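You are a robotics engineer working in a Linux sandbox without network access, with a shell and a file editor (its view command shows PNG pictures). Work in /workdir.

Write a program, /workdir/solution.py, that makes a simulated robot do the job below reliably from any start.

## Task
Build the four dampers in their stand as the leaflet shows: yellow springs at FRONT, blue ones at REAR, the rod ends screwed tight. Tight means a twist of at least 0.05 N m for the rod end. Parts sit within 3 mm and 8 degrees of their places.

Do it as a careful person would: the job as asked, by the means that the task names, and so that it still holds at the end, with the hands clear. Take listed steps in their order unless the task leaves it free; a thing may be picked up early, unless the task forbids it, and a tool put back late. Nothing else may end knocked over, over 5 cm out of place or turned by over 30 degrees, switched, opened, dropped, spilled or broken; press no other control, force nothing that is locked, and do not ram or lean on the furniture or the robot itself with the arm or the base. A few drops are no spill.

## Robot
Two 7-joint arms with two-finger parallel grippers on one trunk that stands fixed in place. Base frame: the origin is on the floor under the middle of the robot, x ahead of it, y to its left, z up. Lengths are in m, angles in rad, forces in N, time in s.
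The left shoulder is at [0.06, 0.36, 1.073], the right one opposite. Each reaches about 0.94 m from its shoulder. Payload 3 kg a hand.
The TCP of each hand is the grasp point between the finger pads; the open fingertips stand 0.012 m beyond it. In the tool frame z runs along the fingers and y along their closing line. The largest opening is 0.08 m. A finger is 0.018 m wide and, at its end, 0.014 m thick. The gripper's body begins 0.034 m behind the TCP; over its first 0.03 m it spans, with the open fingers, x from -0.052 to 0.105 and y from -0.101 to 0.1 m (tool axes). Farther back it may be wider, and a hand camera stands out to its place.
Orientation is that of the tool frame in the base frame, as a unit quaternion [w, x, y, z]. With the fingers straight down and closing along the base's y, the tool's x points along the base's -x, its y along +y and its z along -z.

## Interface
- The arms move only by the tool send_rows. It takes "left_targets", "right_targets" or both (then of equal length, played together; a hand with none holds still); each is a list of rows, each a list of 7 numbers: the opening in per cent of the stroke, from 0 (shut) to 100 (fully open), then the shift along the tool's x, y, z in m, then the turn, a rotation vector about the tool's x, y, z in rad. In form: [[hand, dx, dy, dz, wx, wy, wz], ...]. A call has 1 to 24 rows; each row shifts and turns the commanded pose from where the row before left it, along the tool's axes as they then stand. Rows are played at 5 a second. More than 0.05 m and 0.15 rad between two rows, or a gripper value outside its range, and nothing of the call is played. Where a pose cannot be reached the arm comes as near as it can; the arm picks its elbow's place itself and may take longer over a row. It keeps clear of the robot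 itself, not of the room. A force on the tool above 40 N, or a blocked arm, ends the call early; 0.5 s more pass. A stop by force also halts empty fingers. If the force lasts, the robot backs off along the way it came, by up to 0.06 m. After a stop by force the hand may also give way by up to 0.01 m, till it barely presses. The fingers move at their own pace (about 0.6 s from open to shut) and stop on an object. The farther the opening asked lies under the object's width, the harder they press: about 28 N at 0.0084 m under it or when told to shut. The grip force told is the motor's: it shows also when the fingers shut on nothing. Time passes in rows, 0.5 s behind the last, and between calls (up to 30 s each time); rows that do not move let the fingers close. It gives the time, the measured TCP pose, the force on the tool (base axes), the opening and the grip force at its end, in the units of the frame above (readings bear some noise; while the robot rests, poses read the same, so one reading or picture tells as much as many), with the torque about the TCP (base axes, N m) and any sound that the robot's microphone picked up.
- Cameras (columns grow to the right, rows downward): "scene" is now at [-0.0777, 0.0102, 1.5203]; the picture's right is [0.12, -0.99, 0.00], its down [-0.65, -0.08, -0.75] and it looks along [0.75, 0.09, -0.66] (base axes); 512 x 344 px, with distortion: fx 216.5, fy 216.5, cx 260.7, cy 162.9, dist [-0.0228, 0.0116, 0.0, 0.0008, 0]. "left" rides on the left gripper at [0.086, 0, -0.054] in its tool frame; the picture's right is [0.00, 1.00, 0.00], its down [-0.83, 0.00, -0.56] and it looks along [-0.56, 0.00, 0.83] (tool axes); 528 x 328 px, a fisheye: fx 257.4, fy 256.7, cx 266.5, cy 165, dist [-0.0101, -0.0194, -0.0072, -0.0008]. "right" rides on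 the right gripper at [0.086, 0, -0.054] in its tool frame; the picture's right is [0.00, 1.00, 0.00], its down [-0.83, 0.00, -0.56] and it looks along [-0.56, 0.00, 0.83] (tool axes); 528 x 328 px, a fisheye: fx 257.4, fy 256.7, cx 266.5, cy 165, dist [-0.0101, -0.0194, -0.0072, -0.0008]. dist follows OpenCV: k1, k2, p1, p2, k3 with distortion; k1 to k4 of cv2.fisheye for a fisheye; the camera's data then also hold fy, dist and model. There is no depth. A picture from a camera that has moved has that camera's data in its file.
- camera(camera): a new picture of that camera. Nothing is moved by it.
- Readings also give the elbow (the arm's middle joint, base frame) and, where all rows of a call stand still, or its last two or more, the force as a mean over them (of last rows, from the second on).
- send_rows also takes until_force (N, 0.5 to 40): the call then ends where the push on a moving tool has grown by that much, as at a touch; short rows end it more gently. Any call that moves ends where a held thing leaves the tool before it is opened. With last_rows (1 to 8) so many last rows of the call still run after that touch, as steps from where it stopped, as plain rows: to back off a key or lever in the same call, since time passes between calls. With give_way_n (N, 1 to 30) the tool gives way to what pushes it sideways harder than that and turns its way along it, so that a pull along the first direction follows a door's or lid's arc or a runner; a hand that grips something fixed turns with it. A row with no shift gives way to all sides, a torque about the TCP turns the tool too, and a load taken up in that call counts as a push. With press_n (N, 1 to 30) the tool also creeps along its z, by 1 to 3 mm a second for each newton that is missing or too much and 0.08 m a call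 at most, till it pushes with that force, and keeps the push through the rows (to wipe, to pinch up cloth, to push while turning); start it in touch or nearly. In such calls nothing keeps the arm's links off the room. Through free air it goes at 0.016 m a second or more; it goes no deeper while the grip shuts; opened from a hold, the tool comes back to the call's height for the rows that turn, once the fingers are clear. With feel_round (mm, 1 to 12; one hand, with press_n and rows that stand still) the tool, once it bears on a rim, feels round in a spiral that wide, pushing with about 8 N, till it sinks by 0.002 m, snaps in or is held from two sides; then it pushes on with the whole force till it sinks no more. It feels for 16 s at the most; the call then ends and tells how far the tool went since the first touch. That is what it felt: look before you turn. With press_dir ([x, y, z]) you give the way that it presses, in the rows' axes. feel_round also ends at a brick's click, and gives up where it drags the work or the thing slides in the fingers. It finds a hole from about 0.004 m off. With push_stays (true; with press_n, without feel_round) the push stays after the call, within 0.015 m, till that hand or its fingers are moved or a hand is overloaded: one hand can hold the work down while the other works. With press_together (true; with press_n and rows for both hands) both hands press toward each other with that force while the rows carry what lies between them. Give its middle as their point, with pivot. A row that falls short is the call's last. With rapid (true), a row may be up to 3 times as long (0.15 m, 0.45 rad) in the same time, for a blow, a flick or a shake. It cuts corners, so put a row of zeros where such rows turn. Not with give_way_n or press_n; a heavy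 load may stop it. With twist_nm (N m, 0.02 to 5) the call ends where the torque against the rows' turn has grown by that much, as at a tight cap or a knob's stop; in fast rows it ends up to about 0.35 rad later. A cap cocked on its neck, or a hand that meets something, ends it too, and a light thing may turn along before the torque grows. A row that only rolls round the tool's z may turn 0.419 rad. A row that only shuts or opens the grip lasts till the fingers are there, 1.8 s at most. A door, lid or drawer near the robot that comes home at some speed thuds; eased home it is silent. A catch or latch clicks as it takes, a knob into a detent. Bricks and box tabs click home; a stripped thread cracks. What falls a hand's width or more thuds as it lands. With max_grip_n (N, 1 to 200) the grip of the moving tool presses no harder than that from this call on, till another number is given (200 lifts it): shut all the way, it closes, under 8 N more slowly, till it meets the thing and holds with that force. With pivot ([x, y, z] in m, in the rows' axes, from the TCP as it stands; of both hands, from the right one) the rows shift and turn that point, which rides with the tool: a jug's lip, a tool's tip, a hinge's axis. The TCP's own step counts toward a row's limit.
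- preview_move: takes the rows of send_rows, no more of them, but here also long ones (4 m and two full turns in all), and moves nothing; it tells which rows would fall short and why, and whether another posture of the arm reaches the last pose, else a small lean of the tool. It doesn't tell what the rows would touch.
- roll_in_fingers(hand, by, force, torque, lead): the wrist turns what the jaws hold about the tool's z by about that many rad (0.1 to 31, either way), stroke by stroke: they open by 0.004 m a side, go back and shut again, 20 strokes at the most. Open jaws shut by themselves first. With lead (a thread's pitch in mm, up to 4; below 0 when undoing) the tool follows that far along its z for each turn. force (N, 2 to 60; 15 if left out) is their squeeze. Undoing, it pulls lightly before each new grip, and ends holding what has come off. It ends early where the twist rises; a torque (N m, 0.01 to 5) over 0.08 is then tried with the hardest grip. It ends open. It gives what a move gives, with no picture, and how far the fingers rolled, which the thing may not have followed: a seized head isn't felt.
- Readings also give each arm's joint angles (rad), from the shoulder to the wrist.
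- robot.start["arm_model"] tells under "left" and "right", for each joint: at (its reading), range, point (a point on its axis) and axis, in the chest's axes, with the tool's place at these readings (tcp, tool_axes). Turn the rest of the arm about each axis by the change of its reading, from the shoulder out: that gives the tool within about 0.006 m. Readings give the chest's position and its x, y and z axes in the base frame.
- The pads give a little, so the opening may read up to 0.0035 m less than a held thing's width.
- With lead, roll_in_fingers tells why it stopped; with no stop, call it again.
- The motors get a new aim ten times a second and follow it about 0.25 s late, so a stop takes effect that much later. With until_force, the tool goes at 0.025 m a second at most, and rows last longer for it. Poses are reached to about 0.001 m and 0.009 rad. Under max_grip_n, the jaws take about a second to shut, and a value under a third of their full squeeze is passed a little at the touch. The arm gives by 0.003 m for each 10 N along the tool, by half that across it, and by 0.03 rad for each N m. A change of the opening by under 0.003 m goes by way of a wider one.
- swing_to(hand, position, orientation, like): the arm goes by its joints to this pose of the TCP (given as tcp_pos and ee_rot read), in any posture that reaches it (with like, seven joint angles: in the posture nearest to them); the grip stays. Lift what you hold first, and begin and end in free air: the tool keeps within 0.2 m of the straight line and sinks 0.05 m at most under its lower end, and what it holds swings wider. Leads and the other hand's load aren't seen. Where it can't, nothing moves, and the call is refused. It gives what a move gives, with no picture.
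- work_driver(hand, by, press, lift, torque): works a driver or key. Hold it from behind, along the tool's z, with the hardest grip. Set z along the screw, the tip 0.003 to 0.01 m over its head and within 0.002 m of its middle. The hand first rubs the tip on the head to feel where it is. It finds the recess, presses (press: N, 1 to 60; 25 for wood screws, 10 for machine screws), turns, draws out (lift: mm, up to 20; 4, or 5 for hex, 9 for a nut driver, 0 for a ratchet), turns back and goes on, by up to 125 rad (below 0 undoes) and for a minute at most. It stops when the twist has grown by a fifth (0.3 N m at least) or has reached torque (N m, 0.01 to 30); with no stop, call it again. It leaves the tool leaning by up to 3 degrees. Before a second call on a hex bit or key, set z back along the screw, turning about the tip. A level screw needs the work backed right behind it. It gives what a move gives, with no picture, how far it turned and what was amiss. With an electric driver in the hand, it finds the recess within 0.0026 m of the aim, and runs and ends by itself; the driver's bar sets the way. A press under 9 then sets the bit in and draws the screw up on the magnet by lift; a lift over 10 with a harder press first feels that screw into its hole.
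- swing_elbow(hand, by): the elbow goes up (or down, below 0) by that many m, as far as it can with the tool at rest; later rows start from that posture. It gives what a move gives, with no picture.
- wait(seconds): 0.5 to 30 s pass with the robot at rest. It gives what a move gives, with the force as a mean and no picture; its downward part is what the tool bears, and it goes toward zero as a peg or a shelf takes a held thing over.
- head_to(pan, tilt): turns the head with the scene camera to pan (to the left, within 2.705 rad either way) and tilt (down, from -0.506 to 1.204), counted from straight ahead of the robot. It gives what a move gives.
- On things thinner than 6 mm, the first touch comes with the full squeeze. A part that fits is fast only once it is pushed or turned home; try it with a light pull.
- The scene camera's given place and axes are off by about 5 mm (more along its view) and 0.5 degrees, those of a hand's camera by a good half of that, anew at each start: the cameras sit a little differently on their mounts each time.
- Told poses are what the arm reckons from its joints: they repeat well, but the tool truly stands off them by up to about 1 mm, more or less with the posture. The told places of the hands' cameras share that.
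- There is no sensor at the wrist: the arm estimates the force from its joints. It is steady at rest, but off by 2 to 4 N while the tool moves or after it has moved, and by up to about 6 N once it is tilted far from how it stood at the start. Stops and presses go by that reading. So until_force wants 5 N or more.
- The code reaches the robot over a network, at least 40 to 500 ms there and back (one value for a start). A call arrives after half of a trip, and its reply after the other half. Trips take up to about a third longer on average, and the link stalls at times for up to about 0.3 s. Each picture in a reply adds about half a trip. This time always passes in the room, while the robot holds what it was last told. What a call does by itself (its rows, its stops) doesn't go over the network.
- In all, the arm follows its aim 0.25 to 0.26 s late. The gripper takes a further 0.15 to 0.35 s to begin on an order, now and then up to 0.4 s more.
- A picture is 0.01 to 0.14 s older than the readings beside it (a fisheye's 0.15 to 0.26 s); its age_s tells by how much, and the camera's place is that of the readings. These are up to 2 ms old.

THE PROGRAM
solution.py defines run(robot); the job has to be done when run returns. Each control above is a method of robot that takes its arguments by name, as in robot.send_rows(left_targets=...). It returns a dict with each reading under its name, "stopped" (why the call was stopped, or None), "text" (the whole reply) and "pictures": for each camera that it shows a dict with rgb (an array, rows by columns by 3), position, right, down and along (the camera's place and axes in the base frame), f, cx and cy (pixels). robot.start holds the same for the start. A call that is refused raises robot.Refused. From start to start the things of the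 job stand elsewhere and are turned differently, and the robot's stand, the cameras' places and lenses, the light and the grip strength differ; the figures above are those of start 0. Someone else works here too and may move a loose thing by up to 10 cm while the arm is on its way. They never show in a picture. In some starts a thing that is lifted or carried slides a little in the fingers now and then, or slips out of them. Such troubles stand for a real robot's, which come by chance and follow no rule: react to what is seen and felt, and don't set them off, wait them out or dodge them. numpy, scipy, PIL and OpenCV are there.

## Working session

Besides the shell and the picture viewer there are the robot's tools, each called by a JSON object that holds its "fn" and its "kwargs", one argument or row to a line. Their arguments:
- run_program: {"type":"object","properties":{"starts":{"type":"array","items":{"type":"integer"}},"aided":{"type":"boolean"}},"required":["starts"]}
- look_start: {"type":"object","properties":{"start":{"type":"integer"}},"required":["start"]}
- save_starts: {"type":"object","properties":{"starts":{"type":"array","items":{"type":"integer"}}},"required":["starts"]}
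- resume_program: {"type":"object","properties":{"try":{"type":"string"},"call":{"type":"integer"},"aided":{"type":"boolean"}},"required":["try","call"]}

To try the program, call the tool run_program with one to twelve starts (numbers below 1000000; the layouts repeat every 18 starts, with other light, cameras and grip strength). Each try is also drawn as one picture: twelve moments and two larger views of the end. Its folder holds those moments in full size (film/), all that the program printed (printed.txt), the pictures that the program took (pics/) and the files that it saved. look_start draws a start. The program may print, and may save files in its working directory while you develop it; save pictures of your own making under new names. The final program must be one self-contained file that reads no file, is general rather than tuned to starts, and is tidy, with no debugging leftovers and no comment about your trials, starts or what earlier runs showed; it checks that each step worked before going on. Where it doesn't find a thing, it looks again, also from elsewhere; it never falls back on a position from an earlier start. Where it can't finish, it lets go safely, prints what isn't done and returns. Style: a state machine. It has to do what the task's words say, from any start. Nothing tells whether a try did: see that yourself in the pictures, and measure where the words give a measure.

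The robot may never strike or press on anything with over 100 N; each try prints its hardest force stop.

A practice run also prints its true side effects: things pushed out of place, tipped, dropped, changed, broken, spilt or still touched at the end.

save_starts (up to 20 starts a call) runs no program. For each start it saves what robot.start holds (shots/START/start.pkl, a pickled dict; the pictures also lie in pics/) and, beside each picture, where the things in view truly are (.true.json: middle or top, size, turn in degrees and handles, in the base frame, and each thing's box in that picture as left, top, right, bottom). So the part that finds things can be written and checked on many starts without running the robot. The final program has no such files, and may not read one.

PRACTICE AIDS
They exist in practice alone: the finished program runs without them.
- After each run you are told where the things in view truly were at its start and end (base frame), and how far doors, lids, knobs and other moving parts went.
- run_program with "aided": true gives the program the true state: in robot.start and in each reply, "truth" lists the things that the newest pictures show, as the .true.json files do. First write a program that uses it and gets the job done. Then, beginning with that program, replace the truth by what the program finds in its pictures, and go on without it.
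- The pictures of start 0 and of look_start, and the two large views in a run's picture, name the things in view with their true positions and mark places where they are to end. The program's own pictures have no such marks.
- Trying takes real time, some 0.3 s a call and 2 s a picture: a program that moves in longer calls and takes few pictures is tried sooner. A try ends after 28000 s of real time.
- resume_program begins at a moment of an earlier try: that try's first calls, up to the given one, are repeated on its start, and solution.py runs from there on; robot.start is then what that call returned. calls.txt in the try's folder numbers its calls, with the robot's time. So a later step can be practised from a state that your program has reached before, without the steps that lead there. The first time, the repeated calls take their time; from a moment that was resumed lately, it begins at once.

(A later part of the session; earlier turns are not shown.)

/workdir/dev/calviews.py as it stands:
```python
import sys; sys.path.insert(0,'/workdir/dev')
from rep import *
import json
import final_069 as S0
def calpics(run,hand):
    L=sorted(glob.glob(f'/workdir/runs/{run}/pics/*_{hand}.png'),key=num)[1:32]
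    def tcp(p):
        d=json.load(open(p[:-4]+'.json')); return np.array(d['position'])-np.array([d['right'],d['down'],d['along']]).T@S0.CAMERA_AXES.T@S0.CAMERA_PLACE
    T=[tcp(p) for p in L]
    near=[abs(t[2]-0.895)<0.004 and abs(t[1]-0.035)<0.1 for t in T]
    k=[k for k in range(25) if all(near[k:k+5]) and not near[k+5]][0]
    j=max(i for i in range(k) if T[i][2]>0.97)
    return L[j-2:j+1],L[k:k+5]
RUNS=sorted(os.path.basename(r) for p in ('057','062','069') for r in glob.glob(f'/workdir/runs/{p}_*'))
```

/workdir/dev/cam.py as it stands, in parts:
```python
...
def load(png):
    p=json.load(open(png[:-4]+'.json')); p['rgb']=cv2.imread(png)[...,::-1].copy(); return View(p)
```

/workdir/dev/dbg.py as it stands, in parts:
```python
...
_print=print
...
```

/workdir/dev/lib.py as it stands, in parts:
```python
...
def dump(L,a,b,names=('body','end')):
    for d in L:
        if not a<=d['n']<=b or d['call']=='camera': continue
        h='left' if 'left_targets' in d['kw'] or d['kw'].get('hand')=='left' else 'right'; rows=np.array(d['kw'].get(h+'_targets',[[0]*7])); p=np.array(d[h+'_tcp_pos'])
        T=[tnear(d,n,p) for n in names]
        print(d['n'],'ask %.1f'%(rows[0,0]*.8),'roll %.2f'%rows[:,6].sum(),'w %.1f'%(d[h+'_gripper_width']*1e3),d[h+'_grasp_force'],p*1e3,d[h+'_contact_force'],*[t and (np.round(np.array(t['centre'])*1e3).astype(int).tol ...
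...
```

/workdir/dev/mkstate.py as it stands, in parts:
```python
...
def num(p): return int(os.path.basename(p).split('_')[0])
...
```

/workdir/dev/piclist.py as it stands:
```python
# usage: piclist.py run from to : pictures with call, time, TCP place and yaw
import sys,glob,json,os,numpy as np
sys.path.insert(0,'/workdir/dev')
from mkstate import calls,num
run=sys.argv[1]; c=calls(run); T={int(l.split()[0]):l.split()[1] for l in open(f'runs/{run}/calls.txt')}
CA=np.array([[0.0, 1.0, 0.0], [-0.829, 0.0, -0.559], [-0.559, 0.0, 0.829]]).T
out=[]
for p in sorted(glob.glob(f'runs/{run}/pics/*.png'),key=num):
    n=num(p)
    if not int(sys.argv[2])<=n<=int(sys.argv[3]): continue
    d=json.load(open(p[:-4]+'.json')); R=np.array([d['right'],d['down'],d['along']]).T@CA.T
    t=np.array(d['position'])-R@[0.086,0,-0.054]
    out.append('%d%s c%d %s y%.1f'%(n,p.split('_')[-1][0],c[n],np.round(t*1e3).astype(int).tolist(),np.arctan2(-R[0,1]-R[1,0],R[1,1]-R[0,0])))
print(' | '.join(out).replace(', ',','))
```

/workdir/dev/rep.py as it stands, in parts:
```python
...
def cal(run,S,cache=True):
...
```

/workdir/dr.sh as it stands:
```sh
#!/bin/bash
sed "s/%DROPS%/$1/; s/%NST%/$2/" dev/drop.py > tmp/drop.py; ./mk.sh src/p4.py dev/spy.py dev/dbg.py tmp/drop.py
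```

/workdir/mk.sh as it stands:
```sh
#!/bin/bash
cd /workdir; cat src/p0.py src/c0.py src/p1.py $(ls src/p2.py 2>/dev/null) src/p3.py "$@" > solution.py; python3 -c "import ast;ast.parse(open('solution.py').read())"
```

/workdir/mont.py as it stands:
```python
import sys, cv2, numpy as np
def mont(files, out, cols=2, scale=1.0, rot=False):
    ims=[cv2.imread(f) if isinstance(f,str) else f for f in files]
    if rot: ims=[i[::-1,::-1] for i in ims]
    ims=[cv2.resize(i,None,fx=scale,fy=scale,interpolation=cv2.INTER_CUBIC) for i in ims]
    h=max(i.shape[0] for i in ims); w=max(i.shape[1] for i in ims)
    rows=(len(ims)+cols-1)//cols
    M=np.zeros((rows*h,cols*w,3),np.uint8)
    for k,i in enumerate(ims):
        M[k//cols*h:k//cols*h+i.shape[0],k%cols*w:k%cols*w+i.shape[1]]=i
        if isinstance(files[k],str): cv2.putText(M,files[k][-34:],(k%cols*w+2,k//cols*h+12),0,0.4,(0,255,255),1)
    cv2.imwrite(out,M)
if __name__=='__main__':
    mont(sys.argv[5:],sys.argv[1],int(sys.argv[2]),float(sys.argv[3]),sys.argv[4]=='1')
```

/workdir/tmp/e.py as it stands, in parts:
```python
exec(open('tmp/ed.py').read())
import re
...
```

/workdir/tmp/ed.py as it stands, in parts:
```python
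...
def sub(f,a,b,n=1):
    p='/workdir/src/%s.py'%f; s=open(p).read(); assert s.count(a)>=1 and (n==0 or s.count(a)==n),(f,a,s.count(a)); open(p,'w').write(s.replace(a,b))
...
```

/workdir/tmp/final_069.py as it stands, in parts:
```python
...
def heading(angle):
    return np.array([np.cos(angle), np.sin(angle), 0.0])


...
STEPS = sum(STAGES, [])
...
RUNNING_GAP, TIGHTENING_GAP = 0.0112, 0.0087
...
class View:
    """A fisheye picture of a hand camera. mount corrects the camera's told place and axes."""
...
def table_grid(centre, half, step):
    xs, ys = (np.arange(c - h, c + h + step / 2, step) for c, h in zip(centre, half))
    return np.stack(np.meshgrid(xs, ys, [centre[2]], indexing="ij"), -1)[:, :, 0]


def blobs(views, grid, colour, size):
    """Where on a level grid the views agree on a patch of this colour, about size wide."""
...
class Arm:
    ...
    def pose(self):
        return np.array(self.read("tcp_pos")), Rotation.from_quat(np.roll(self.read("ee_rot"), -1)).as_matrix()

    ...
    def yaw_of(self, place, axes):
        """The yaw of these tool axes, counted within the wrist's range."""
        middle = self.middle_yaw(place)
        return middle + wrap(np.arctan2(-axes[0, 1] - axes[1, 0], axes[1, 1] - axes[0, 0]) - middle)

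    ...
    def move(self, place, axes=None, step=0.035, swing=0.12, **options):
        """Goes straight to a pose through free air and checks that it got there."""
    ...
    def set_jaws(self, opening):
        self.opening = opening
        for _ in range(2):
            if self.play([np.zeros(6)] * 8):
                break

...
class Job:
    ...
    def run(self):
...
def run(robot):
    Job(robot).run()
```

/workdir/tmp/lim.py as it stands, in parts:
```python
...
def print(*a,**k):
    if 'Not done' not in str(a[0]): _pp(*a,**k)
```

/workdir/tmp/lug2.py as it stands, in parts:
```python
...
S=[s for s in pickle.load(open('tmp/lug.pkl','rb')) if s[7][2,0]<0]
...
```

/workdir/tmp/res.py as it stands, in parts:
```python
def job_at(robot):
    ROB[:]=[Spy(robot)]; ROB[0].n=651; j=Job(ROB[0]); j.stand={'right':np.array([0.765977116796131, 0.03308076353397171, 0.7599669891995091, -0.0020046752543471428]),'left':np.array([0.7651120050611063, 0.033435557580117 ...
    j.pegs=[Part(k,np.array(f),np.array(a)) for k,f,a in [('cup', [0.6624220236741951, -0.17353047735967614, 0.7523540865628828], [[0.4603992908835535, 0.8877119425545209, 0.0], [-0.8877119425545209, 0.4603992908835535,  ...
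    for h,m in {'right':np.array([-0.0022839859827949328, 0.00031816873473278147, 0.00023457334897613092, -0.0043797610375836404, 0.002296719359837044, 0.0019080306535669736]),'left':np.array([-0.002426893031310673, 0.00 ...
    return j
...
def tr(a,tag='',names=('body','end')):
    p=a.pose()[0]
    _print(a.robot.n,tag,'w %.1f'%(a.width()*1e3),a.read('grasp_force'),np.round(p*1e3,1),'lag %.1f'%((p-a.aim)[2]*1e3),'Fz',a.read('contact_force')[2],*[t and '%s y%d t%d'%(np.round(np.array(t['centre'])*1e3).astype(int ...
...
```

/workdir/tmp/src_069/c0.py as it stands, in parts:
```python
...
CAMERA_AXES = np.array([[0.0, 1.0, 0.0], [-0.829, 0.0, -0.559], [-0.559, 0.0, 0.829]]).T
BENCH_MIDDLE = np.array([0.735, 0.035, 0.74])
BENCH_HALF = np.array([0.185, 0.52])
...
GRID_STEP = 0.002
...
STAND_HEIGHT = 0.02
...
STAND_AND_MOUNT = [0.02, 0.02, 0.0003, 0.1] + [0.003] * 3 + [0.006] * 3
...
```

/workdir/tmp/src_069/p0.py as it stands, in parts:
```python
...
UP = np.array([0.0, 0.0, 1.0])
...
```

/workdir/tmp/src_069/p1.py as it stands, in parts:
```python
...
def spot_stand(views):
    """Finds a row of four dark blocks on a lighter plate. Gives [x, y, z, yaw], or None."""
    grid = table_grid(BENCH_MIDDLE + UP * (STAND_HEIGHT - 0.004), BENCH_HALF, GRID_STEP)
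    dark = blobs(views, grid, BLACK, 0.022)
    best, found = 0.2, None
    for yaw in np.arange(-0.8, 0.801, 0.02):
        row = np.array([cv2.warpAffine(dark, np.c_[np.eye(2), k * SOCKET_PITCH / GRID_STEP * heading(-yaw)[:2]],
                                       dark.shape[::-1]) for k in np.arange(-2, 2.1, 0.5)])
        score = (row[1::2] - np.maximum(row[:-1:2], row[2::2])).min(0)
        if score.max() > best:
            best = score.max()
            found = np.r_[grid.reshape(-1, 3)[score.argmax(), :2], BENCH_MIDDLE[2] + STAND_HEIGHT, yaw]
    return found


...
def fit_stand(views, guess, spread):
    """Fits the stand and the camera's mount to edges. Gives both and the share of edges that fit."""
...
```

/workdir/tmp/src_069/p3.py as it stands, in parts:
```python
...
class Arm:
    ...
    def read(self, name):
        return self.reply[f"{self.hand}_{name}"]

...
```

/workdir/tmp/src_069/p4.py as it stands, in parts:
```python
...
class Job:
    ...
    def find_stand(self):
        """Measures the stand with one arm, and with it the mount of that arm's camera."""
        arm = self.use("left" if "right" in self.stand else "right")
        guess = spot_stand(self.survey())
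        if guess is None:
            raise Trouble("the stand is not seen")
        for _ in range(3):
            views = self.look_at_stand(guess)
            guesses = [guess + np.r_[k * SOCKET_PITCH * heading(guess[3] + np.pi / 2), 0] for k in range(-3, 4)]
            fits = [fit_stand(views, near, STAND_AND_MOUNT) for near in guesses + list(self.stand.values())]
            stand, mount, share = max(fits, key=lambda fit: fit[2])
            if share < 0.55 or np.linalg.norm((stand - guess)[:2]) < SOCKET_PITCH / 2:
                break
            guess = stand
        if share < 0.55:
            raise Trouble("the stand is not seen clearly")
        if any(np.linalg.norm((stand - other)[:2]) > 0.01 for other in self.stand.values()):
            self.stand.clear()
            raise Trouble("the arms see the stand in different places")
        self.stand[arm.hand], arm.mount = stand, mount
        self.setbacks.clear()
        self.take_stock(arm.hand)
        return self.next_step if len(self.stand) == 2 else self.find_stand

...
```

```bash
cd /workdir && cat > tmp/a.py <<'E'
import sys; sys.path.insert(0,'dev')
from calviews import *
import final_069 as S,time
from multiprocessing import Pool
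def score(views):
    grid = S.table_grid(S.BENCH_MIDDLE + S.UP * (S.STAND_HEIGHT - 0.004), S.BENCH_HALF, S.GRID_STEP)
    dark = S.blobs(views, grid, S.BLACK, 0.022); M=[]
    for yaw in np.arange(-0.8, 0.801, 0.02):
        row = np.array([cv2.warpAffine(dark, np.c_[np.eye(2), k * S.SOCKET_PITCH / S.GRID_STEP * S.heading(-yaw)[:2]], dark.shape[::-1]) for k in np.arange(-2, 2.1, 0.5)])
        M.append((row[1::2] - np.maximum(row[:-1:2], row[2::2])).min(0))
    M=np.max(M,0); d=np.linalg.norm(grid[...,:2]-[.765,.035],axis=-1)
    far=M*(d>0.03); mid=far*(np.abs(grid[...,1]-0.035)<0.2)
    return '%.2f/%.2f%s/%.2f'%(M[d<0.03].max(),far.max(),np.round(grid.reshape(-1,3)[far.argmax(),:2],2),mid.max())
def f(run):
    o=[]
    for hand in ('right','left'):
        L=sorted(glob.glob(f'/workdir/runs/{run}/pics/*_{hand}.png'),key=num)[1:4]
        o.append(score([S.View(pic(p),np.zeros(6),0.08) for p in L]))
    return run[-3:]+' '+' | '.join(o)
if __name__=='__main__':
    with Pool(2) as p: print('\n'.join(p.map(f,RUNS)))
E
time python3 tmp/a.py; P=runs/069_start133/pics; ls $P | sort -n | head -8; python3 mont.py tmp/m.png 3 1 0 $(ls $P/*_right.png | sort -V | sed -n 2,4p)
```

```text
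100 0.37/0.28[ 0.75 -0.02]/0.28 | 0.42/0.14[ 0.75 -0.01]/0.14
101 0.37/0.17[ 0.75 -0.02]/0.17 | 0.45/0.15[0.9 0.3]/0.14
102 0.26/0.20[ 0.75 -0.02]/0.20 | 0.45/0.18[0.88 0.36]/0.05
103 0.48/0.24[ 0.74 -0.07]/0.24 | 0.40/0.21[ 0.7 -0.1]/0.21
104 0.43/0.21[ 0.75 -0.02]/0.21 | 0.42/0.19[ 0.71 -0.25]/0.14
105 0.39/0.31[ 0.76 -0.02]/0.31 | 0.44/0.13[0.75 0.09]/0.13
106 0.36/0.33[ 0.75 -0.02]/0.33 | 0.40/0.25[ 0.73 -0.12]/0.25
107 0.32/0.31[ 0.78 -0.08]/0.31 | 0.46/0.27[0.75 0.1 ]/0.27
108 0.37/0.43[ 0.77 -0.08]/0.43 | 0.46/0.15[0.84 0.36]/0.13
109 0.37/0.28[ 0.76 -0.02]/0.28 | 0.42/0.19[0.88 0.24]/0.18
110 0.41/0.21[ 0.75 -0.02]/0.21 | 0.42/0.11[ 0.67 -0.16]/0.11
111 0.44/0.20[ 0.74 -0.02]/0.20 | 0.41/0.19[0.87 0.36]/0.17
112 0.36/0.27[ 0.75 -0.02]/0.27 | 0.44/0.22[ 0.68 -0.22]/0.12
113 0.36/0.23[ 0.75 -0.03]/0.23 | 0.43/0.14[ 0.67 -0.07]/0.14
114 0.38/0.19[ 0.75 -0.02]/0.19 | 0.44/0.22[0.82 0.32]/0.10
115 0.43/0.25[ 0.75 -0.02]/0.25 | 0.35/0.25[ 0.73 -0.11]/0.25
116 0.44/0.24[ 0.76 -0.02]/0.24 | 0.41/0.15[ 0.7  -0.21]/0.11
117 0.38/0.20[ 0.75 -0.02]/0.20 | 0.41/0.19[ 0.83 -0.25]/0.18
118 0.43/0.29[ 0.76 -0.02]/0.29 | 0.39/0.19[0.75 0.09]/0.19
119 0.33/0.20[ 0.78 -0.02]/0.20 | 0.49/0.16[0.88 0.32]/0.10
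120 0.43/0.27[ 0.75 -0.02]/0.27 | 0.40/0.20[ 0.73 -0.27]/0.11
121 0.36/0.19[ 0.73 -0.08]/0.19 | 0.39/0.27[ 0.7  -0.11]/0.27
122 0.37/0.28[ 0.76 -0.02]/0.28 | 0.40/0.14[ 0.71 -0.24]/0.10
123 0.39/0.18[0.82 0.34]/0.16 | 0.40/0.18[0.86 0.34]/0.14
124 0.33/0.29[ 0.74 -0.08]/0.29 | 0.44/0.28[0.91 0.3 ]/0.24
125 0.28/0.26[ 0.78 -0.08]/0.26 | 0.46/0.26[0.75 0.09]/0.26
126 0.36/0.38[ 0.77 -0.08]/0.38 | 0.45/0.18[ 0.73 -0.21]/0.14
127 0.35/0.25[ 0.78 -0.02]/0.25 | 0.46/0.25[0.78 0.09]/0.25
128 0.39/0.23[ 0.76 -0.02]/0.23 | 0.43/0.15[ 0.68 -0.17]/0.12
129 0.43/0.19[ 0.75 -0.02]/0.19 | 0.41/0.20[0.75 0.09]/0.20
130 0.29/0.33[0.81 0.38]/0.24 | 0.43/0.15[ 0.68 -0.21]/0.08
131 0.38/0.27[ 0.75 -0.03]/0.27 | 0.43/0.19[0.7  0.18]/0.19
132 0.30/0.23[ 0.78 -0.02]/0.23 | 0.47/0.18[0.82 0.32]/0.12
133 0.26/0.27[0.8  0.47]/0.22 | 0.39/0.18[0.82 0.33]/0.11
134 0.39/0.29[ 0.75 -0.02]/0.29 | 0.44/0.15[ 0.7  -0.21]/0.08
135 0.34/0.18[0.85 0.34]/0.14 | 0.40/0.21[0.89 0.33]/0.17
000_left.json
000_left.png
000_right.json
000_right.png
000_scene.json
000_scene.png
004_right.json
004_right.png
real	0m14.939s
user	0m25.771s
sys	0m1.083s
```

View /workdir/tmp/m.png

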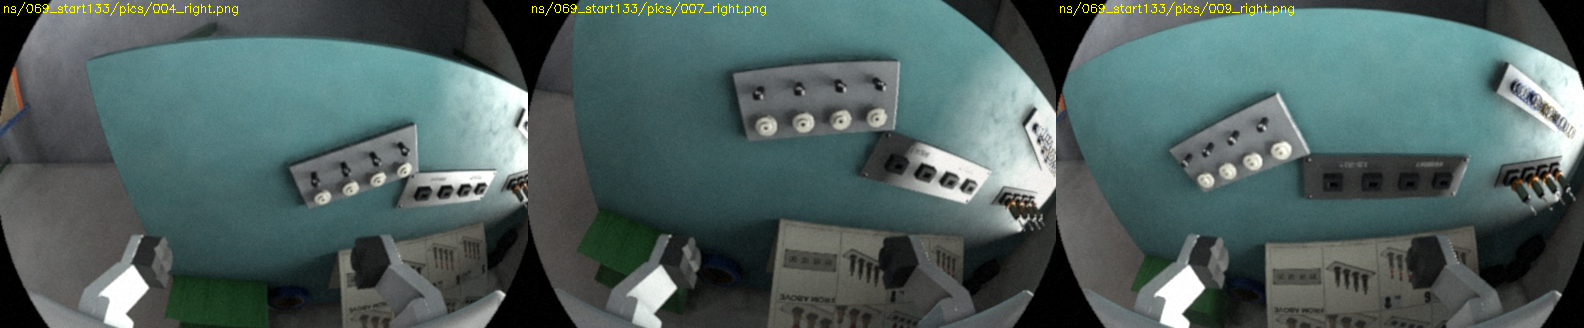

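```bash
cd /workdir && cat tmp/ed.py && python3 - <<'E'
exec(open('tmp/ed.py').read())
sub('src/p1.py','''    """Finds a row of four dark blocks on a lighter plate. Gives [x, y, z, yaw], or None."""
    grid = table_grid(BENCH_MIDDLE + UP * (STAND_HEIGHT - 0.004), BENCH_HALF, GRID_STEP)''','''    """Finds a row of four dark blocks on a lighter plate, in reach of both arms. Gives [x, y, z, yaw], or None."""
    grid = table_grid(BENCH_MIDDLE + UP * (STAND_HEIGHT - 0.004), BENCH_HALF * [1, 0.6], GRID_STEP)''')
sub('src/p4.py','''            stand, mount, share = max(fits, key=lambda fit: fit[2])
''','''            stand, mount, share = fit_stand(views, max(fits, key=lambda fit: fit[2])[0], STAND_AND_MOUNT)
''')
E
cat > dev/events.py <<'E'
# lists the pictures just before each look_round that is not a planned one
import sys; sys.path.insert(0,'/workdir/dev')
from rep import *
import json, final_069 as S
def poses(run):
    o=[]
    for p in sorted(glob.glob(f'/workdir/runs/{run}/pics/*.png'),key=num):
        if not num(p): continue
        d=json.load(open(p[:-4]+'.json')); R=np.array([d['right'],d['down'],d['along']]).T@S.CAMERA_AXES.T
        o.append((num(p),p.split('_')[-1][:-4],np.array(d['position'])-R@S.CAMERA_PLACE,np.arctan2(-R[0,1]-R[1,0],R[1,1]-R[0,0])))
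    return o
if __name__=='__main__':
  for run in sys.argv[1:]:
    o=poses(run); z=[abs(t[2][2]-0.931)<0.003 for t in o]
    print(run,' | '.join('%d%s %s y%.1f ->%d'%(o[k-1][0],o[k-1][1][0],np.round(o[k-1][2]*1e3).astype(int).tolist(),o[k-1][3],o[k][0]) for k in range(1,len(o)-2) if all(z[k:k+3]) and not z[k-1]))
E
python3 dev/events.py 069_start125 069_start128 069_start129 069_start132 069_start133 069_start134 062_start116 062_start117 062_start120
```

```text
import re
def sub(f,a,b,n=1):
    p='/workdir/src/%s.py'%f; s=open(p).read(); assert s.count(a)>=1 and (n==0 or s.count(a)==n),(f,a,s.count(a)); open(p,'w').write(s.replace(a,b))
def between(f,a,b,new):
    p='/workdir/src/%s.py'%f; s=open(p).read(); i=s.index(a); j=s.index(b,i+1) if b else len(s); open(p,'w').write(s[:i]+new+s[j:])
069_start125 475r [766, 64, 884] y0.5 ->494 | 592r [765, -49, 895] y-0.0 ->596 | 757r [765, -50, 883] y-2.6 ->788 | 947l [765, 6, 883] y1.1 ->979 | 1140l [766, 63, 882] y1.2 ->1176 | 1338l [765, 119, 883] y1.3 ->1368
069_start128 516r [767, -50, 896] y-0.0 ->519 | 683r [766, -50, 882] y-2.7 ->714 | 875l [766, 7, 882] y1.1 ->906 | 926l [767, 63, 886] y1.2 ->930 | 937l [753, 88, 869] y0.7 ->950 | 1115l [766, 63, 882] y1.2 ->1144 | 1306l [766, 119, 882] y1.3 ->1345
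069_start129 365r [766, 6, 896] y0.2 ->372 | 379l [787, 5, 867] y-0.3 ->393 | 550r [765, -48, 896] y0.0 ->554 | 718r [764, -48, 883] y-2.7 ->747 | 903l [764, 7, 883] y1.1 ->936 | 1094l [764, 62, 882] y1.2 ->1120 | 1282l [764, 120, 882] y1.3 ->1309
069_start132 512r [765, -48, 896] y-0.0 ->515 | 536r [766, -47, 886] y-2.7 ->541 | 549r [736, -51, 868] y0.0 ->555 | 563r [736, -51, 869] y-0.4 ->567 | 574r [737, -51, 868] y0.4 ->588 | 762l [763, 7, 883] y1.1 ->798 | 960l [764, 64, 883] y1.2 ->992 | 1151l [763, 120, 883] y1.3 ->1183 | 1342r [766, -47, 883] y-2.7 ->1381
069_start133 406r [766, -50, 897] y0.0 ->410 | 417r [741, -49, 869] y0.0 ->431 | 552r [764, -49, 896] y0.0 ->555 | 722r [765, -50, 882] y-2.7 ->753 | 916l [765, 7, 883] y1.1 ->951 | 1114l [765, 63, 882] y1.2 ->1148 | 1308l [765, 118, 882] y1.3 ->1339 | 1362l [616, 135, 981] y0.0 ->1365 | 1419r [766, 118, 896] y1.0 ->1425 | 1433l [766, 118, 883] y-0.2 ->1471
069_start134 520r [764, -50, 896] y-0.0 ->523 | 570r [764, -49, 886] y-2.7 ->576 | 584r [741, -57, 869] y-0.0 ->597 | 727r [764, -49, 884] y-2.7 ->770 | 927l [764, 6, 883] y1.1 ->965 | 1123l [764, 62, 882] y1.3 ->1162 | 1322l [764, 118, 882] y1.3 ->1363
062_start116 415r [767, 121, 886] y0.5 ->432 | 440l [762, 104, 870] y0.7 ->453 | 461l [777, 147, 868] y0.2 ->474 | 619r [768, -46, 896] y-0.0 ->622 | 789r [766, -48, 883] y-2.7 ->826 | 985l [763, 9, 883] y1.1 ->1028 | 1188l [763, 64, 882] y1.2 ->1216 | 1375l [763, 121, 883] y1.3 ->1408
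062_start117 171l [848, 274, 871] y-0.0 ->181 | 302l [689, 171, 834] y0.0 ->316 | 333l [585, 163, 979] y0.4 ->335 | 592r [767, -49, 896] y-0.0 ->596 | 604r [790, -49, 870] y0.2 ->615 | 786r [765, -48, 883] y-2.7 ->826 | 983l [763, 8, 882] y1.1 ->1015 | 1172l [764, 63, 883] y1.2 ->1212 | 1370l [763, 120, 883] y1.3 ->1397
062_start120 164l [804, 294, 871] y0.5 ->175 | 499r [765, 6, 896] y0.2 ->505 | 515r [787, 3, 870] y0.3 ->531 | 573r [765, -50, 896] y-0.0 ->576 | 739r [764, -49, 883] y-2.6 ->769 | 926l [765, 6, 883] y1.1 ->957 | 1113l [765, 62, 882] y1.2 ->1152 | 1313l [766, 118, 882] y1.4 ->1341Traceback (most recent call last):
  File "<stdin>", line 2, in <module>
  File "<string>", line 3, in sub
FileNotFoundError: [Errno 2] No such file or directory: '/workdir/src/src/p1.py.py'
```

```bash
cd /workdir && python3 - <<'E'
exec(open('tmp/ed.py').read())
sub('p1','''    """Finds a row of four dark blocks on a lighter plate. Gives [x, y, z, yaw], or None."""
    grid = table_grid(BENCH_MIDDLE + UP * (STAND_HEIGHT - 0.004), BENCH_HALF, GRID_STEP)''','''    """Finds a row of four dark blocks on a lighter plate, in reach of both arms. Gives [x, y, z, yaw], or None."""
    grid = table_grid(BENCH_MIDDLE + UP * (STAND_HEIGHT - 0.004), BENCH_HALF * [1, 0.6], GRID_STEP)''')
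sub('p4','''            stand, mount, share = max(fits, key=lambda fit: fit[2])
''','''            stand, mount, share = fit_stand(views, max(fits, key=lambda fit: fit[2])[0], STAND_AND_MOUNT)
''')
E
python3 dev/piclist.py 069_start128 900 930; python3 dev/piclist.py 069_start132 515 590;  python3 dev/piclist.py 069_start134 523 576; python3 dev/piclist.py 069_start129 345 372;  python3 dev/piclist.py 069_start133 1339 1440
f(){ ls runs/069_start$1/pics/$2_*.png; }
python3 mont.py tmp/m.png 3 1 0 $(f 128 926) $(f 132 536) $(f 134 570) $(f 129 365) $(f 133 406) $(f 132 549)
```

```text
906l c842 [762,77,931] y-1.3 | 908l c844 [752,69,930] y-0.4 | 910l c846 [753,55,930] y0.5 | 914l c850 [766,62,886] y0.5 | 926l c861 [767,63,886] y1.2 | 930l c865 [758,76,930] y-1.0
515r c462 [752,-40,931] y-0.5 | 517r c464 [752,-53,931] y0.4 | 519r c466 [761,-62,931] y1.3 | 524r c470 [765,-47,886] y3.1 | 536r c482 [766,-47,886] y-2.7 | 541r c487 [751,-44,930] y-0.2 | 543r c489 [754,-57,931] y0.7 | 546r c491 [766,-62,931] y1.6 | 549r c494 [736,-51,868] y0.0 | 555r c500 [755,-38,929] y-0.7 | 557r c502 [751,-51,932] y0.2 | 559r c504 [759,-60,931] y1.1 | 563r c507 [736,-51,869] y-0.4 | 567r c511 [753,-39,931] y-0.6 | 569r c513 [751,-52,931] y0.3 | 571r c515 [760,-61,931] y1.2 | 574r c518 [737,-51,868] y0.4 | 588r c531 [751,-44,931] y-0.2 | 590r c533 [754,-57,931] y0.7
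523r c470 [750,-41,931] y-0.5 | 525r c472 [749,-55,931] y0.4 | 527r c474 [759,-64,931] y1.3 | 531r c478 [763,-49,887] y-3.0 | 545r c491 [762,-49,887] y-2.7 | 557r c503 [763,-49,886] y-2.7 | 570r c515 [764,-49,886] y-2.7 | 576r c521 [749,-46,930] y-0.2
345r c303 [693,-255,797] y0.4 | 357r c314 [765,8,894] y0.2 | 365r c322 [766,6,896] y0.2 | 372l c328 [755,20,929] y-1.1
1339l c1271 [762,132,930] y-1.2 | 1341l c1273 [752,123,930] y-0.3 | 1343l c1275 [754,109,930] y0.6 | 1346l c1278 [757,130,930] y-1.0 | 1348l c1280 [751,119,930] y-0.1 | 1350l c1282 [756,107,930] y0.8 | 1352l c1284 [580,395,981] y0.0 | 1354l c1286 [695,295,981] y-0.3 | 1356l c1288 [615,135,980] y-0.0 | 1358l c1290 [580,395,980] y-0.0 | 1360l c1292 [696,295,980] y-0.3 | 1362l c1294 [616,135,981] y0.0 | 1365l c1296 [835,173,929] y-1.1 | 1367l c1298 [841,159,932] y-0.3 | 1369l c1300 [830,149,930] y0.6 | 1372l c1303 [843,164,796] y-0.5 | 1381l c1312 [652,35,971] y-1.6 | 1383r c1314 [650,5,1096] y2.3 | 1385r c1316 [651,5,1096] y1.6 | 1387r c1318 [651,5,1096] y0.8 | 1404r c1335 [765,118,884] y1.0 | 1419r c1350 [766,118,896] y1.0 | 1425l c1355 [759,132,930] y-1.2 | 1427l c1357 [751,124,931] y-0.3 | 1429l c1359 [753,110,930] y0.6 | 1433l c1363 [766,118,883] y-0.2
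```

View /workdir/tmp/m.png

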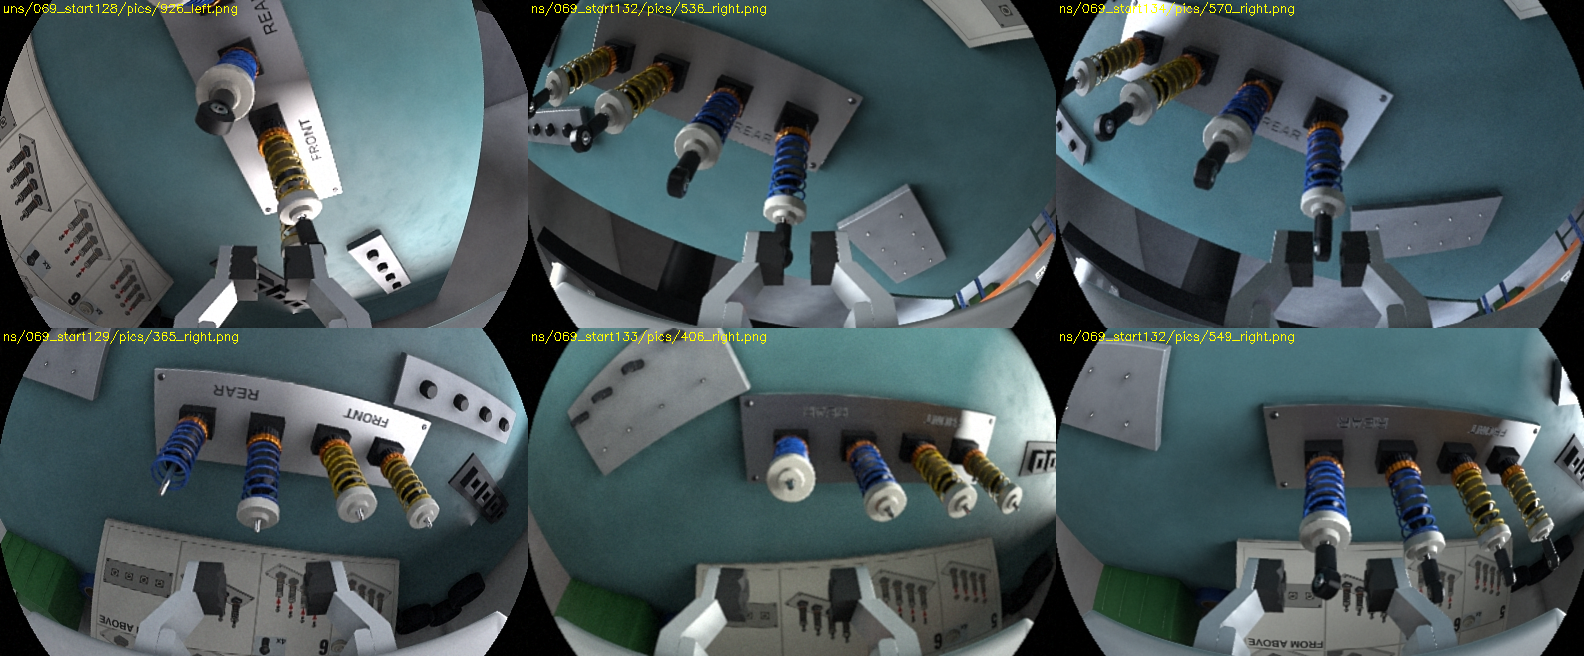

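```bash
cd /workdir; python3 dev/piclist.py 069_start133 1280 1340; sed -n 1228,1272p runs/069_start133/calls.txt | awk '{printf "%s %s %.1f %s | ", $1,$2,$2-p,substr($4,1,3); p=$2}'; echo; sed -n 1050,1090p runs/069_start133/calls.txt | awk '{printf "%s %.1f %s | ", $1,$2-p,substr($4,1,3); p=$2}'; cat dev/spy.py dev/dbg.py; f(){ ls runs/069_start$1/pics/$2_*.png; }
python3 mont.py tmp/m.png 3 1 0 $(f 133 1308) $(f 133 1339) $(f 133 1341)
```

```text
1283l c1216 [765,118,883] y1.3 | 1295l c1228 [765,119,883] y1.3 | 1308l c1240 [765,118,882] y1.3 | 1339l c1271 [762,132,930] y-1.2
1228 1847.0 1847.0 cam | 1229 1848.1 1.1 sen | 1230 1849.7 1.6 sen | 1231 1850.8 1.1 sen | 1232 1852.0 1.2 sen | 1233 1853.2 1.2 sen | 1234 1854.3 1.1 sen | 1235 1855.6 1.3 sen | 1236 1856.8 1.2 sen | 1237 1858.1 1.3 sen | 1238 1859.7 1.6 sen | 1239 1865.1 5.4 sen | 1240 1865.1 0.0 cam | 1241 1866.2 1.1 sen | 1242 1867.8 1.6 sen | 1243 1868.9 1.1 sen | 1244 1870.1 1.2 sen | 1245 1871.3 1.2 sen | 1246 1872.3 1.0 sen | 1247 1873.0 0.7 sen | 1248 1873.8 0.8 sen | 1249 1874.6 0.8 sen | 1250 1875.3 0.7 sen | 1251 1876.1 0.8 sen | 1252 1876.9 0.8 sen | 1253 1878.2 1.3 sen | 1254 1880.4 2.2 sen | 1255 1883.0 2.6 sen | 1256 1883.8 0.8 sen | 1257 1884.5 0.7 sen | 1258 1885.3 0.8 sen | 1259 1886.0 0.7 sen | 1260 1886.8 0.8 sen | 1261 1887.7 0.9 sen | 1262 1889.3 1.6 sen | 1263 1890.1 0.8 sen | 1264 1890.8 0.7 sen | 1265 1891.6 0.8 sen | 1266 1892.8 1.2 sen | 1267 1893.9 1.1 sen | 1268 1895.5 1.6 sen | 1269 1897.1 1.6 sen | 1270 1899.8 2.7 sen | 1271 1899.9 0.1 cam | 1272 1902.4 2.5 sen | 
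1050 1587.3 sen | 1051 1.4 sen | 1052 1.1 sen | 1053 1.2 sen | 1054 1.2 sen | 1055 0.7 sen | 1056 1.0 sen | 1057 0.7 sen | 1058 1.3 sen | 1059 1.3 sen | 1060 2.2 sen | 1061 2.6 sen | 1062 2.4 sen | 1063 2.5 sen | 1064 2.4 sen | 1065 2.4 sen | 1066 0.8 sen | 1067 0.7 sen | 1068 0.8 sen | 1069 0.8 sen | 1070 0.7 sen | 1071 0.8 sen | 1072 0.7 sen | 1073 0.8 sen | 1074 1.6 sen | 1075 0.8 sen | 1076 0.7 sen | 1077 0.8 sen | 1078 1.5 sen | 1079 1.1 sen | 1080 1.6 sen | 1081 1.6 sen | 1082 2.5 sen | 1083 0.1 cam | 1084 2.4 sen | 1085 0.1 cam | 1086 2.4 sen | 1087 0.1 cam | 1088 3.1 sen | 1089 2.6 sen | 1090 2.4 sen | import pickle
class Spy:
    def __init__(s,robot): s.r=robot; s.start=robot.start; s.Refused=robot.Refused; s.n=0; s.log=[]; s.truth=robot.start.get('truth',[]); s.w={h:robot.start[h+'_gripper_width'] for h in HANDS}; s.tag=''
    def __getattr__(s,name):
        def f(**kw):
            o=getattr(s.r,name)(**kw); s.n+=1; s.truth=o.get('truth',[])
            d={k:v for k,v in o.items() if k not in('pictures',)}; d.update(call=name,kw=kw,n=s.n,tag=s.tag)
            if name=='camera': d['pic']=o['pictures'][kw['camera']]; d['opening']=s.w.get(kw['camera'])
            else: s.w={h:o[h+'_gripper_width'] for h in HANDS}
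            if o.get('stopped') and 'as much as' not in o['stopped'] and not (s.tag.startswith(('tighten','run_down')) and 'held' in o['stopped']): print('STOP',o['stopped'].split(';')[0][:90])
            with open('log.pkl','ab') as fh: pickle.dump(d,fh)
            return o
        return f

_run=run
def _hook(name,after):
    f=getattr(Job,name)
    def g(self,*a,**k):
        if name in STATES: self.robot.tag='%s %s %s'%((name,)+self.step)
        pre=self.held; r=f(self,*a,**k)
        if after: after(self,r,pre,*a)
        return r
    g.__name__=name; setattr(Job,name,g)
def note(*a):
    with open('notes.txt','a') as f: print(*a,file=f)
np.set_printoptions(suppress=True,linewidth=200,precision=1)
STATES=('find_stand','find_part','choose_part','find_stray','pick_part','carry_part','insert_part','check_part','find_eye','run_down','tighten','inspect','recover','finish','examine','straighten','lay_aside','hold_out','take_over')
for n in STATES: _hook(n,None)
_hook('measure_held',lambda s,r,pre,v:note(s.robot.n,s.robot.tag,'held',s.held.foot*1e3,'lean %.1f'%np.degrees(s.in_hand().lean()),_err(s.robot,s.in_hand())))
_hook('lifts_damper',lambda s,r,pre,k:note(s.robot.n,s.robot.tag,'lifted',r))
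_hook('measure_eye',lambda s,r,pre:note(s.robot.n,s.robot.tag,'sunk %.1f'%(r[1]*1e3)))
def _yp(A): return '%d/%d'%(np.degrees(np.arctan2(-A[0,1]-A[1,0],A[1,1]-A[0,0])),np.degrees(np.arcsin(-A[2,0]*0.99999)))
def _gr(s,r,pre,*a):
    g=s.grasp
    if g and (r is None or r==s.pick_part): note(s.robot.n,s.robot.tag,'GRASP',s.after_pick.__name__,g.hand,g.part.foot*1e3,'cost %.1f open %.0f'%(g.cost,g.opening*1e3),*([] if g.goal is None else [_yp(g.hand_at(g.part)[1]),_yp(g.hand_at(g.goal)[1]),g.goal.foot*1e3]),'w %.1f'%(s.arm.width()*1e3))
_hook('close_on',_gr); _hook('find_stray',_gr)
_low=Arm.lower
def _l(self,*p): h=_low(self,*p); note(self.robot.n,self.robot.tag,'high %.1f'%(h*1e3)); return h
Arm.lower=_l
ROB=[]
import sys
def _wrapf(name):
    f=globals()[name]
    def g(views,p,*a,**k):
        r=f(views,p,*a,**k); R=ROB[0]; who=sys._getframe(1).f_code.co_name
        if who not in('spot_parts','measure_held') and (name=='fit_part' or who in('check_part','lifts_damper','run_down')): q=p[0] if isinstance(p,list) else p; note(R.n,R.tag,who,name[:3],r.kind,'m %.2f'%r.match,r.foot*1e3,'yaw %.0f lean %.0f'%(np.degrees(r.bearing() if r.lies() else r.yaw()),np.degrees(r.lean())),_err(R,r))
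        return r
    globals()[name]=g
_wrapf('best_match'); _wrapf('fit_part')
_print=print
def print(*a,**k):
    if 'file' in k: return _print(*a,**k)
    _print(ROB[0].n,ROB[0].tag.split(' ',1)[-1],'::',*a); note(ROB[0].n,'PRINT',*a)
def _state(self):
    with open('states.pkl','ab') as f: pickle.dump(dict(n=self.robot.n,stand=self.stand,done=self.done,step=self.step,pegs=[(p.kind,p.foot,p.axes) for p in self.pegs],stock=[(p.kind,p.foot,p.axes) for p in self.stock],mount={h:a.mount for h,a in self.arms.items()}),f)
_hook('next_step',lambda s,r,pre:_state(s))
def run(robot):
    ROB[:]=[Spy(robot)]; _run(ROB[0]); _print(' '*3000)

def _err(R,p):
    T=[t for t in R.truth if t['name'].endswith(p.kind.split()[-1])]; c=p.at(Part(p.kind).length/2)
    if not T: return ''
    t=min(T,key=lambda t:np.linalg.norm(t['centre']-c)); return 'err %s y%d t%d'%(np.round((c-t['centre'])*1e3).astype(int),t['yaw'],t['tilt'])
```

View /workdir/tmp/m.png

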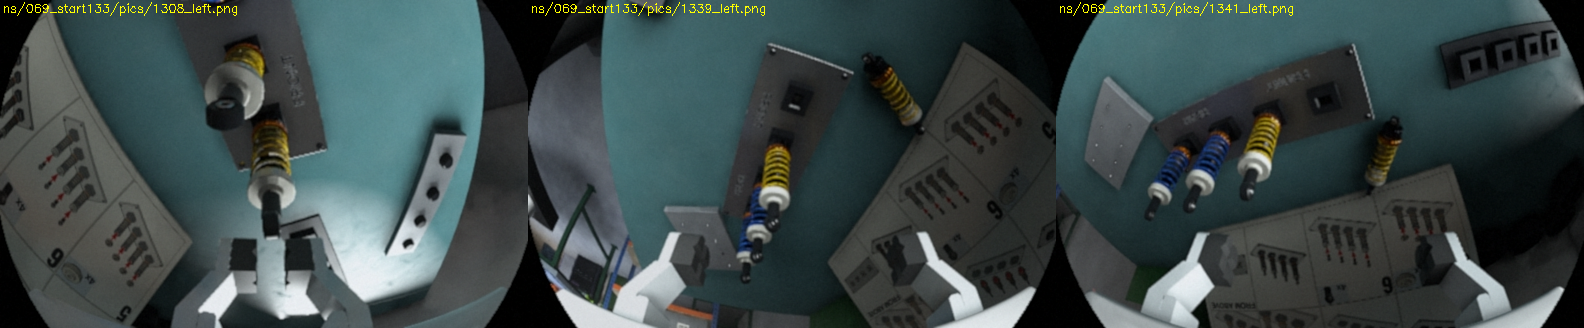

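```bash
cd /workdir && cat > dev/mkstate2.py <<'E'
# usage: mkstate2.py run done-expr step
import sys; sys.path.insert(0,'/workdir/dev')
from rep import *
import final_069 as S
run=sys.argv[1]; st,mo=cal(run,S); STEPS=S.STEPS
pickle.dump(dict(n=0,stand=st,done=eval(sys.argv[2]),step=eval(sys.argv[3]),pegs=[],stock=[],mount=mo),open(f'runs/{run}/states.pkl','wb')); print(st)
E
python3 dev/mkstate2.py 069_start133 "set(STEPS[:19])" "('tightening',0)" && python3 dev/mkres.py 069_start133 1267 && cat > tmp/t.py <<'E'
def run(robot):
    j=job_at(robot); a=j.arm=j.arms['left']; a.opening=TIGHTENING_GAP
    _print(robot.start['text'][:900])
    def look(t): a.reply=dict(a.reply,truth=a.robot.camera(camera='left')['truth']); tr(a,t+' yaw %.0f'%np.degrees(a.yaw_of(*a.pose())))
    look('start')
    for k in range(4):
        a.move(a.aim+UP*0.0035,step=0.004); look('up')
    a.set_jaws(0.02); look('open')
E
./mk.sh src/p4.py dev/spy.py dev/dbg.py tmp/res.py tmp/t.py
```

```text
{'right': array([ 0.7649394 ,  0.03458039,  0.76007318, -0.00057005]), 'left': array([ 0.76520422,  0.03426092,  0.76013772, -0.00696644])}
```

{"fn": "resume_program", "kwargs": {
  "try": "069_start133",
  "call": 1267,
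  "aided": true
}}

```text
start 133: the program ran to its end; ended at 1901 s after 11 calls; force stops 0; side effects: none; picture: runs/070_start133/film.png
truly, at the start (base frame, m): damper body middle [0.75, 0.404, 0.793], turned -83.0 degrees; damper spring middle [0.635, 0.328, 0.778], turned -105.0 degrees; spring cup middle [0.707, -0.116, 0.758], turned -67.0 degrees; damper body middle [0.756, 0.36, 0.793], turned -83.0 degrees; damper spring middle [0.612, 0.244, 0.778], turned -105.0 degrees; spring cup middle [0.724, -0.157, 0.758], turned -67.0 degrees; damper body middle [0.761, 0.317, 0.793], turned -83.0 degrees; damper spring middle [0.6, 0.201, 0.778], turned -105.0 degrees; spring cup middle [0.741, -0.197, 0.758], turned -67.0 degrees; damper body middle [0.766, 0.273, 0.793], turned -83.0 degrees; damper spring middle [0.623, 0.286, 0.778], turned -105.0 degrees; spring cup middle [0.758, -0.238, 0.758], turned -67.0 degrees; rod end middle [0.666, -0.133, 0.765], turned -67.0 degrees; rod end middle [0.683, -0.174, 0.765], turned -67.0 degrees; rod end middle [0.7, -0.214, 0.765], turned -67.0 degrees; rod end middle [0.717, -0.255, 0.765], turned -67.0 degrees
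truly, at the end (base frame, m): damper body middle [0.765, -0.049, 0.797], turned -95.0 degrees; damper spring middle [0.855, 0.158, 0.753], turned -116.0 degrees; spring cup middle [0.765, 0.008, 0.832], turned -50.0 degrees; damper body middle [0.765, 0.007, 0.797], turned -92.0 degrees; damper spring middle [0.765, 0.063, 0.804], turned -136.0 degrees; spring cup middle [0.765, -0.049, 0.832], turned -87.0 degrees; damper body middle [0.85, 0.161, 0.753], turned -117.0 degrees; damper spring middle [0.765, 0.008, 0.804], turned -104.0 degrees; spring cup middle [0.765, 0.063, 0.832], turned -27.0 degrees; damper body middle [0.765, 0.063, 0.797], turned -95.0 degrees; damper spring middle [0.764, -0.049, 0.804], turned -121.0 degrees; spring cup middle [0.881, 0.145, 0.752], turned -121.0 degrees; rod end middle [0.765, -0.049, 0.852], turned -41.0 degrees; rod end middle [0.898, 0.137, 0.752], turned 64.0 degrees; rod end middle [0.765, 0.007, 0.852], turned -29.0 degrees; rod end middle [0.765, 0.063, 0.852], turned -20.0 degrees
time: 1893.9
left_tcp_pos: [0.765, 0.1189, 0.8683]
left_ee_rot: [0.0, 0.036, 0.999, 0.002]
left_contact_force: [-1.2, 0.5, 0.7]
left_torque: [-0.21, 0.16, 0.06]
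left_gripper_width: 0.009
left_grasp_force: 0.1
left_joint angles: [0.192, 0.86, 0.194, 1.307, -0.178, 0.991, 0.346]
left_elbow: [0.3441, 0.2891, 1.2181]
right_tcp_pos: [0.5, -0.4502, 1.0001]
right_ee_rot: [0.051, 0.001, 0.999, 0.001]
right_contact_force: [2.1, 0.5, 1.0]
right_torque: [-0.16, 0.25, 0.07]
right_gripper_width: 0.0093
right_grasp_force: 0.1
right_joint angles: [-0.33, -0.244, 0.124, 2.566, 0.08, 0.719, -0.264]
right_elbow: [0.0658, -0.3511, 1.3989]
left joints allow a turn about the tool's z of: [4.189, -1.92]
chest position: [-0.0, -0.0, 1.0731]
chest axes: [[1.0, 0.0, 0.0], [0.0, 1.0, 0.0], [0.0, 0.0, 1.0]]
head pan, tilt: [0.021, 0.777]
1268 start yaw -4 w 9.0 0.1 [765.  118.9 868.3] lag 0.0 Fz 0.7 [765, 63, 797] y-95 t0 [765, 63, 852] y-20 t0 
1270 up yaw -4 w 9.0 0.0 [764.8 119.2 872.2] lag 0.3 Fz 0.1 [765, 63, 797] y-95 t0 [765, 63, 852] y-20 t0 
1272 up yaw -4 w 9.0 0.0 [764.8 118.8 875.2] lag -0.2 Fz 1.1 [765, 63, 797] y-95 t0 [765, 63, 852] y-20 t0 
1274 up yaw -4 w 9.0 0.1 [764.9 119.  878.9] lag 0.0 Fz 0.9 [765, 63, 797] y-95 t0 [765, 63, 852] y-20 t0 
1276 up yaw -4 w 9.0 0.0 [764.7 119.  882.6] lag 0.2 Fz 0.8 [765, 63, 797] y-95 t0 [765, 63, 852] y-20 t0 
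1278 open yaw -4 w 20.0 0.1 [764.7 118.9 882.5] lag 0.1 Fz 1.0 [765, 63, 797] y-95 t0 [765, 63, 852] y-20 t0
```

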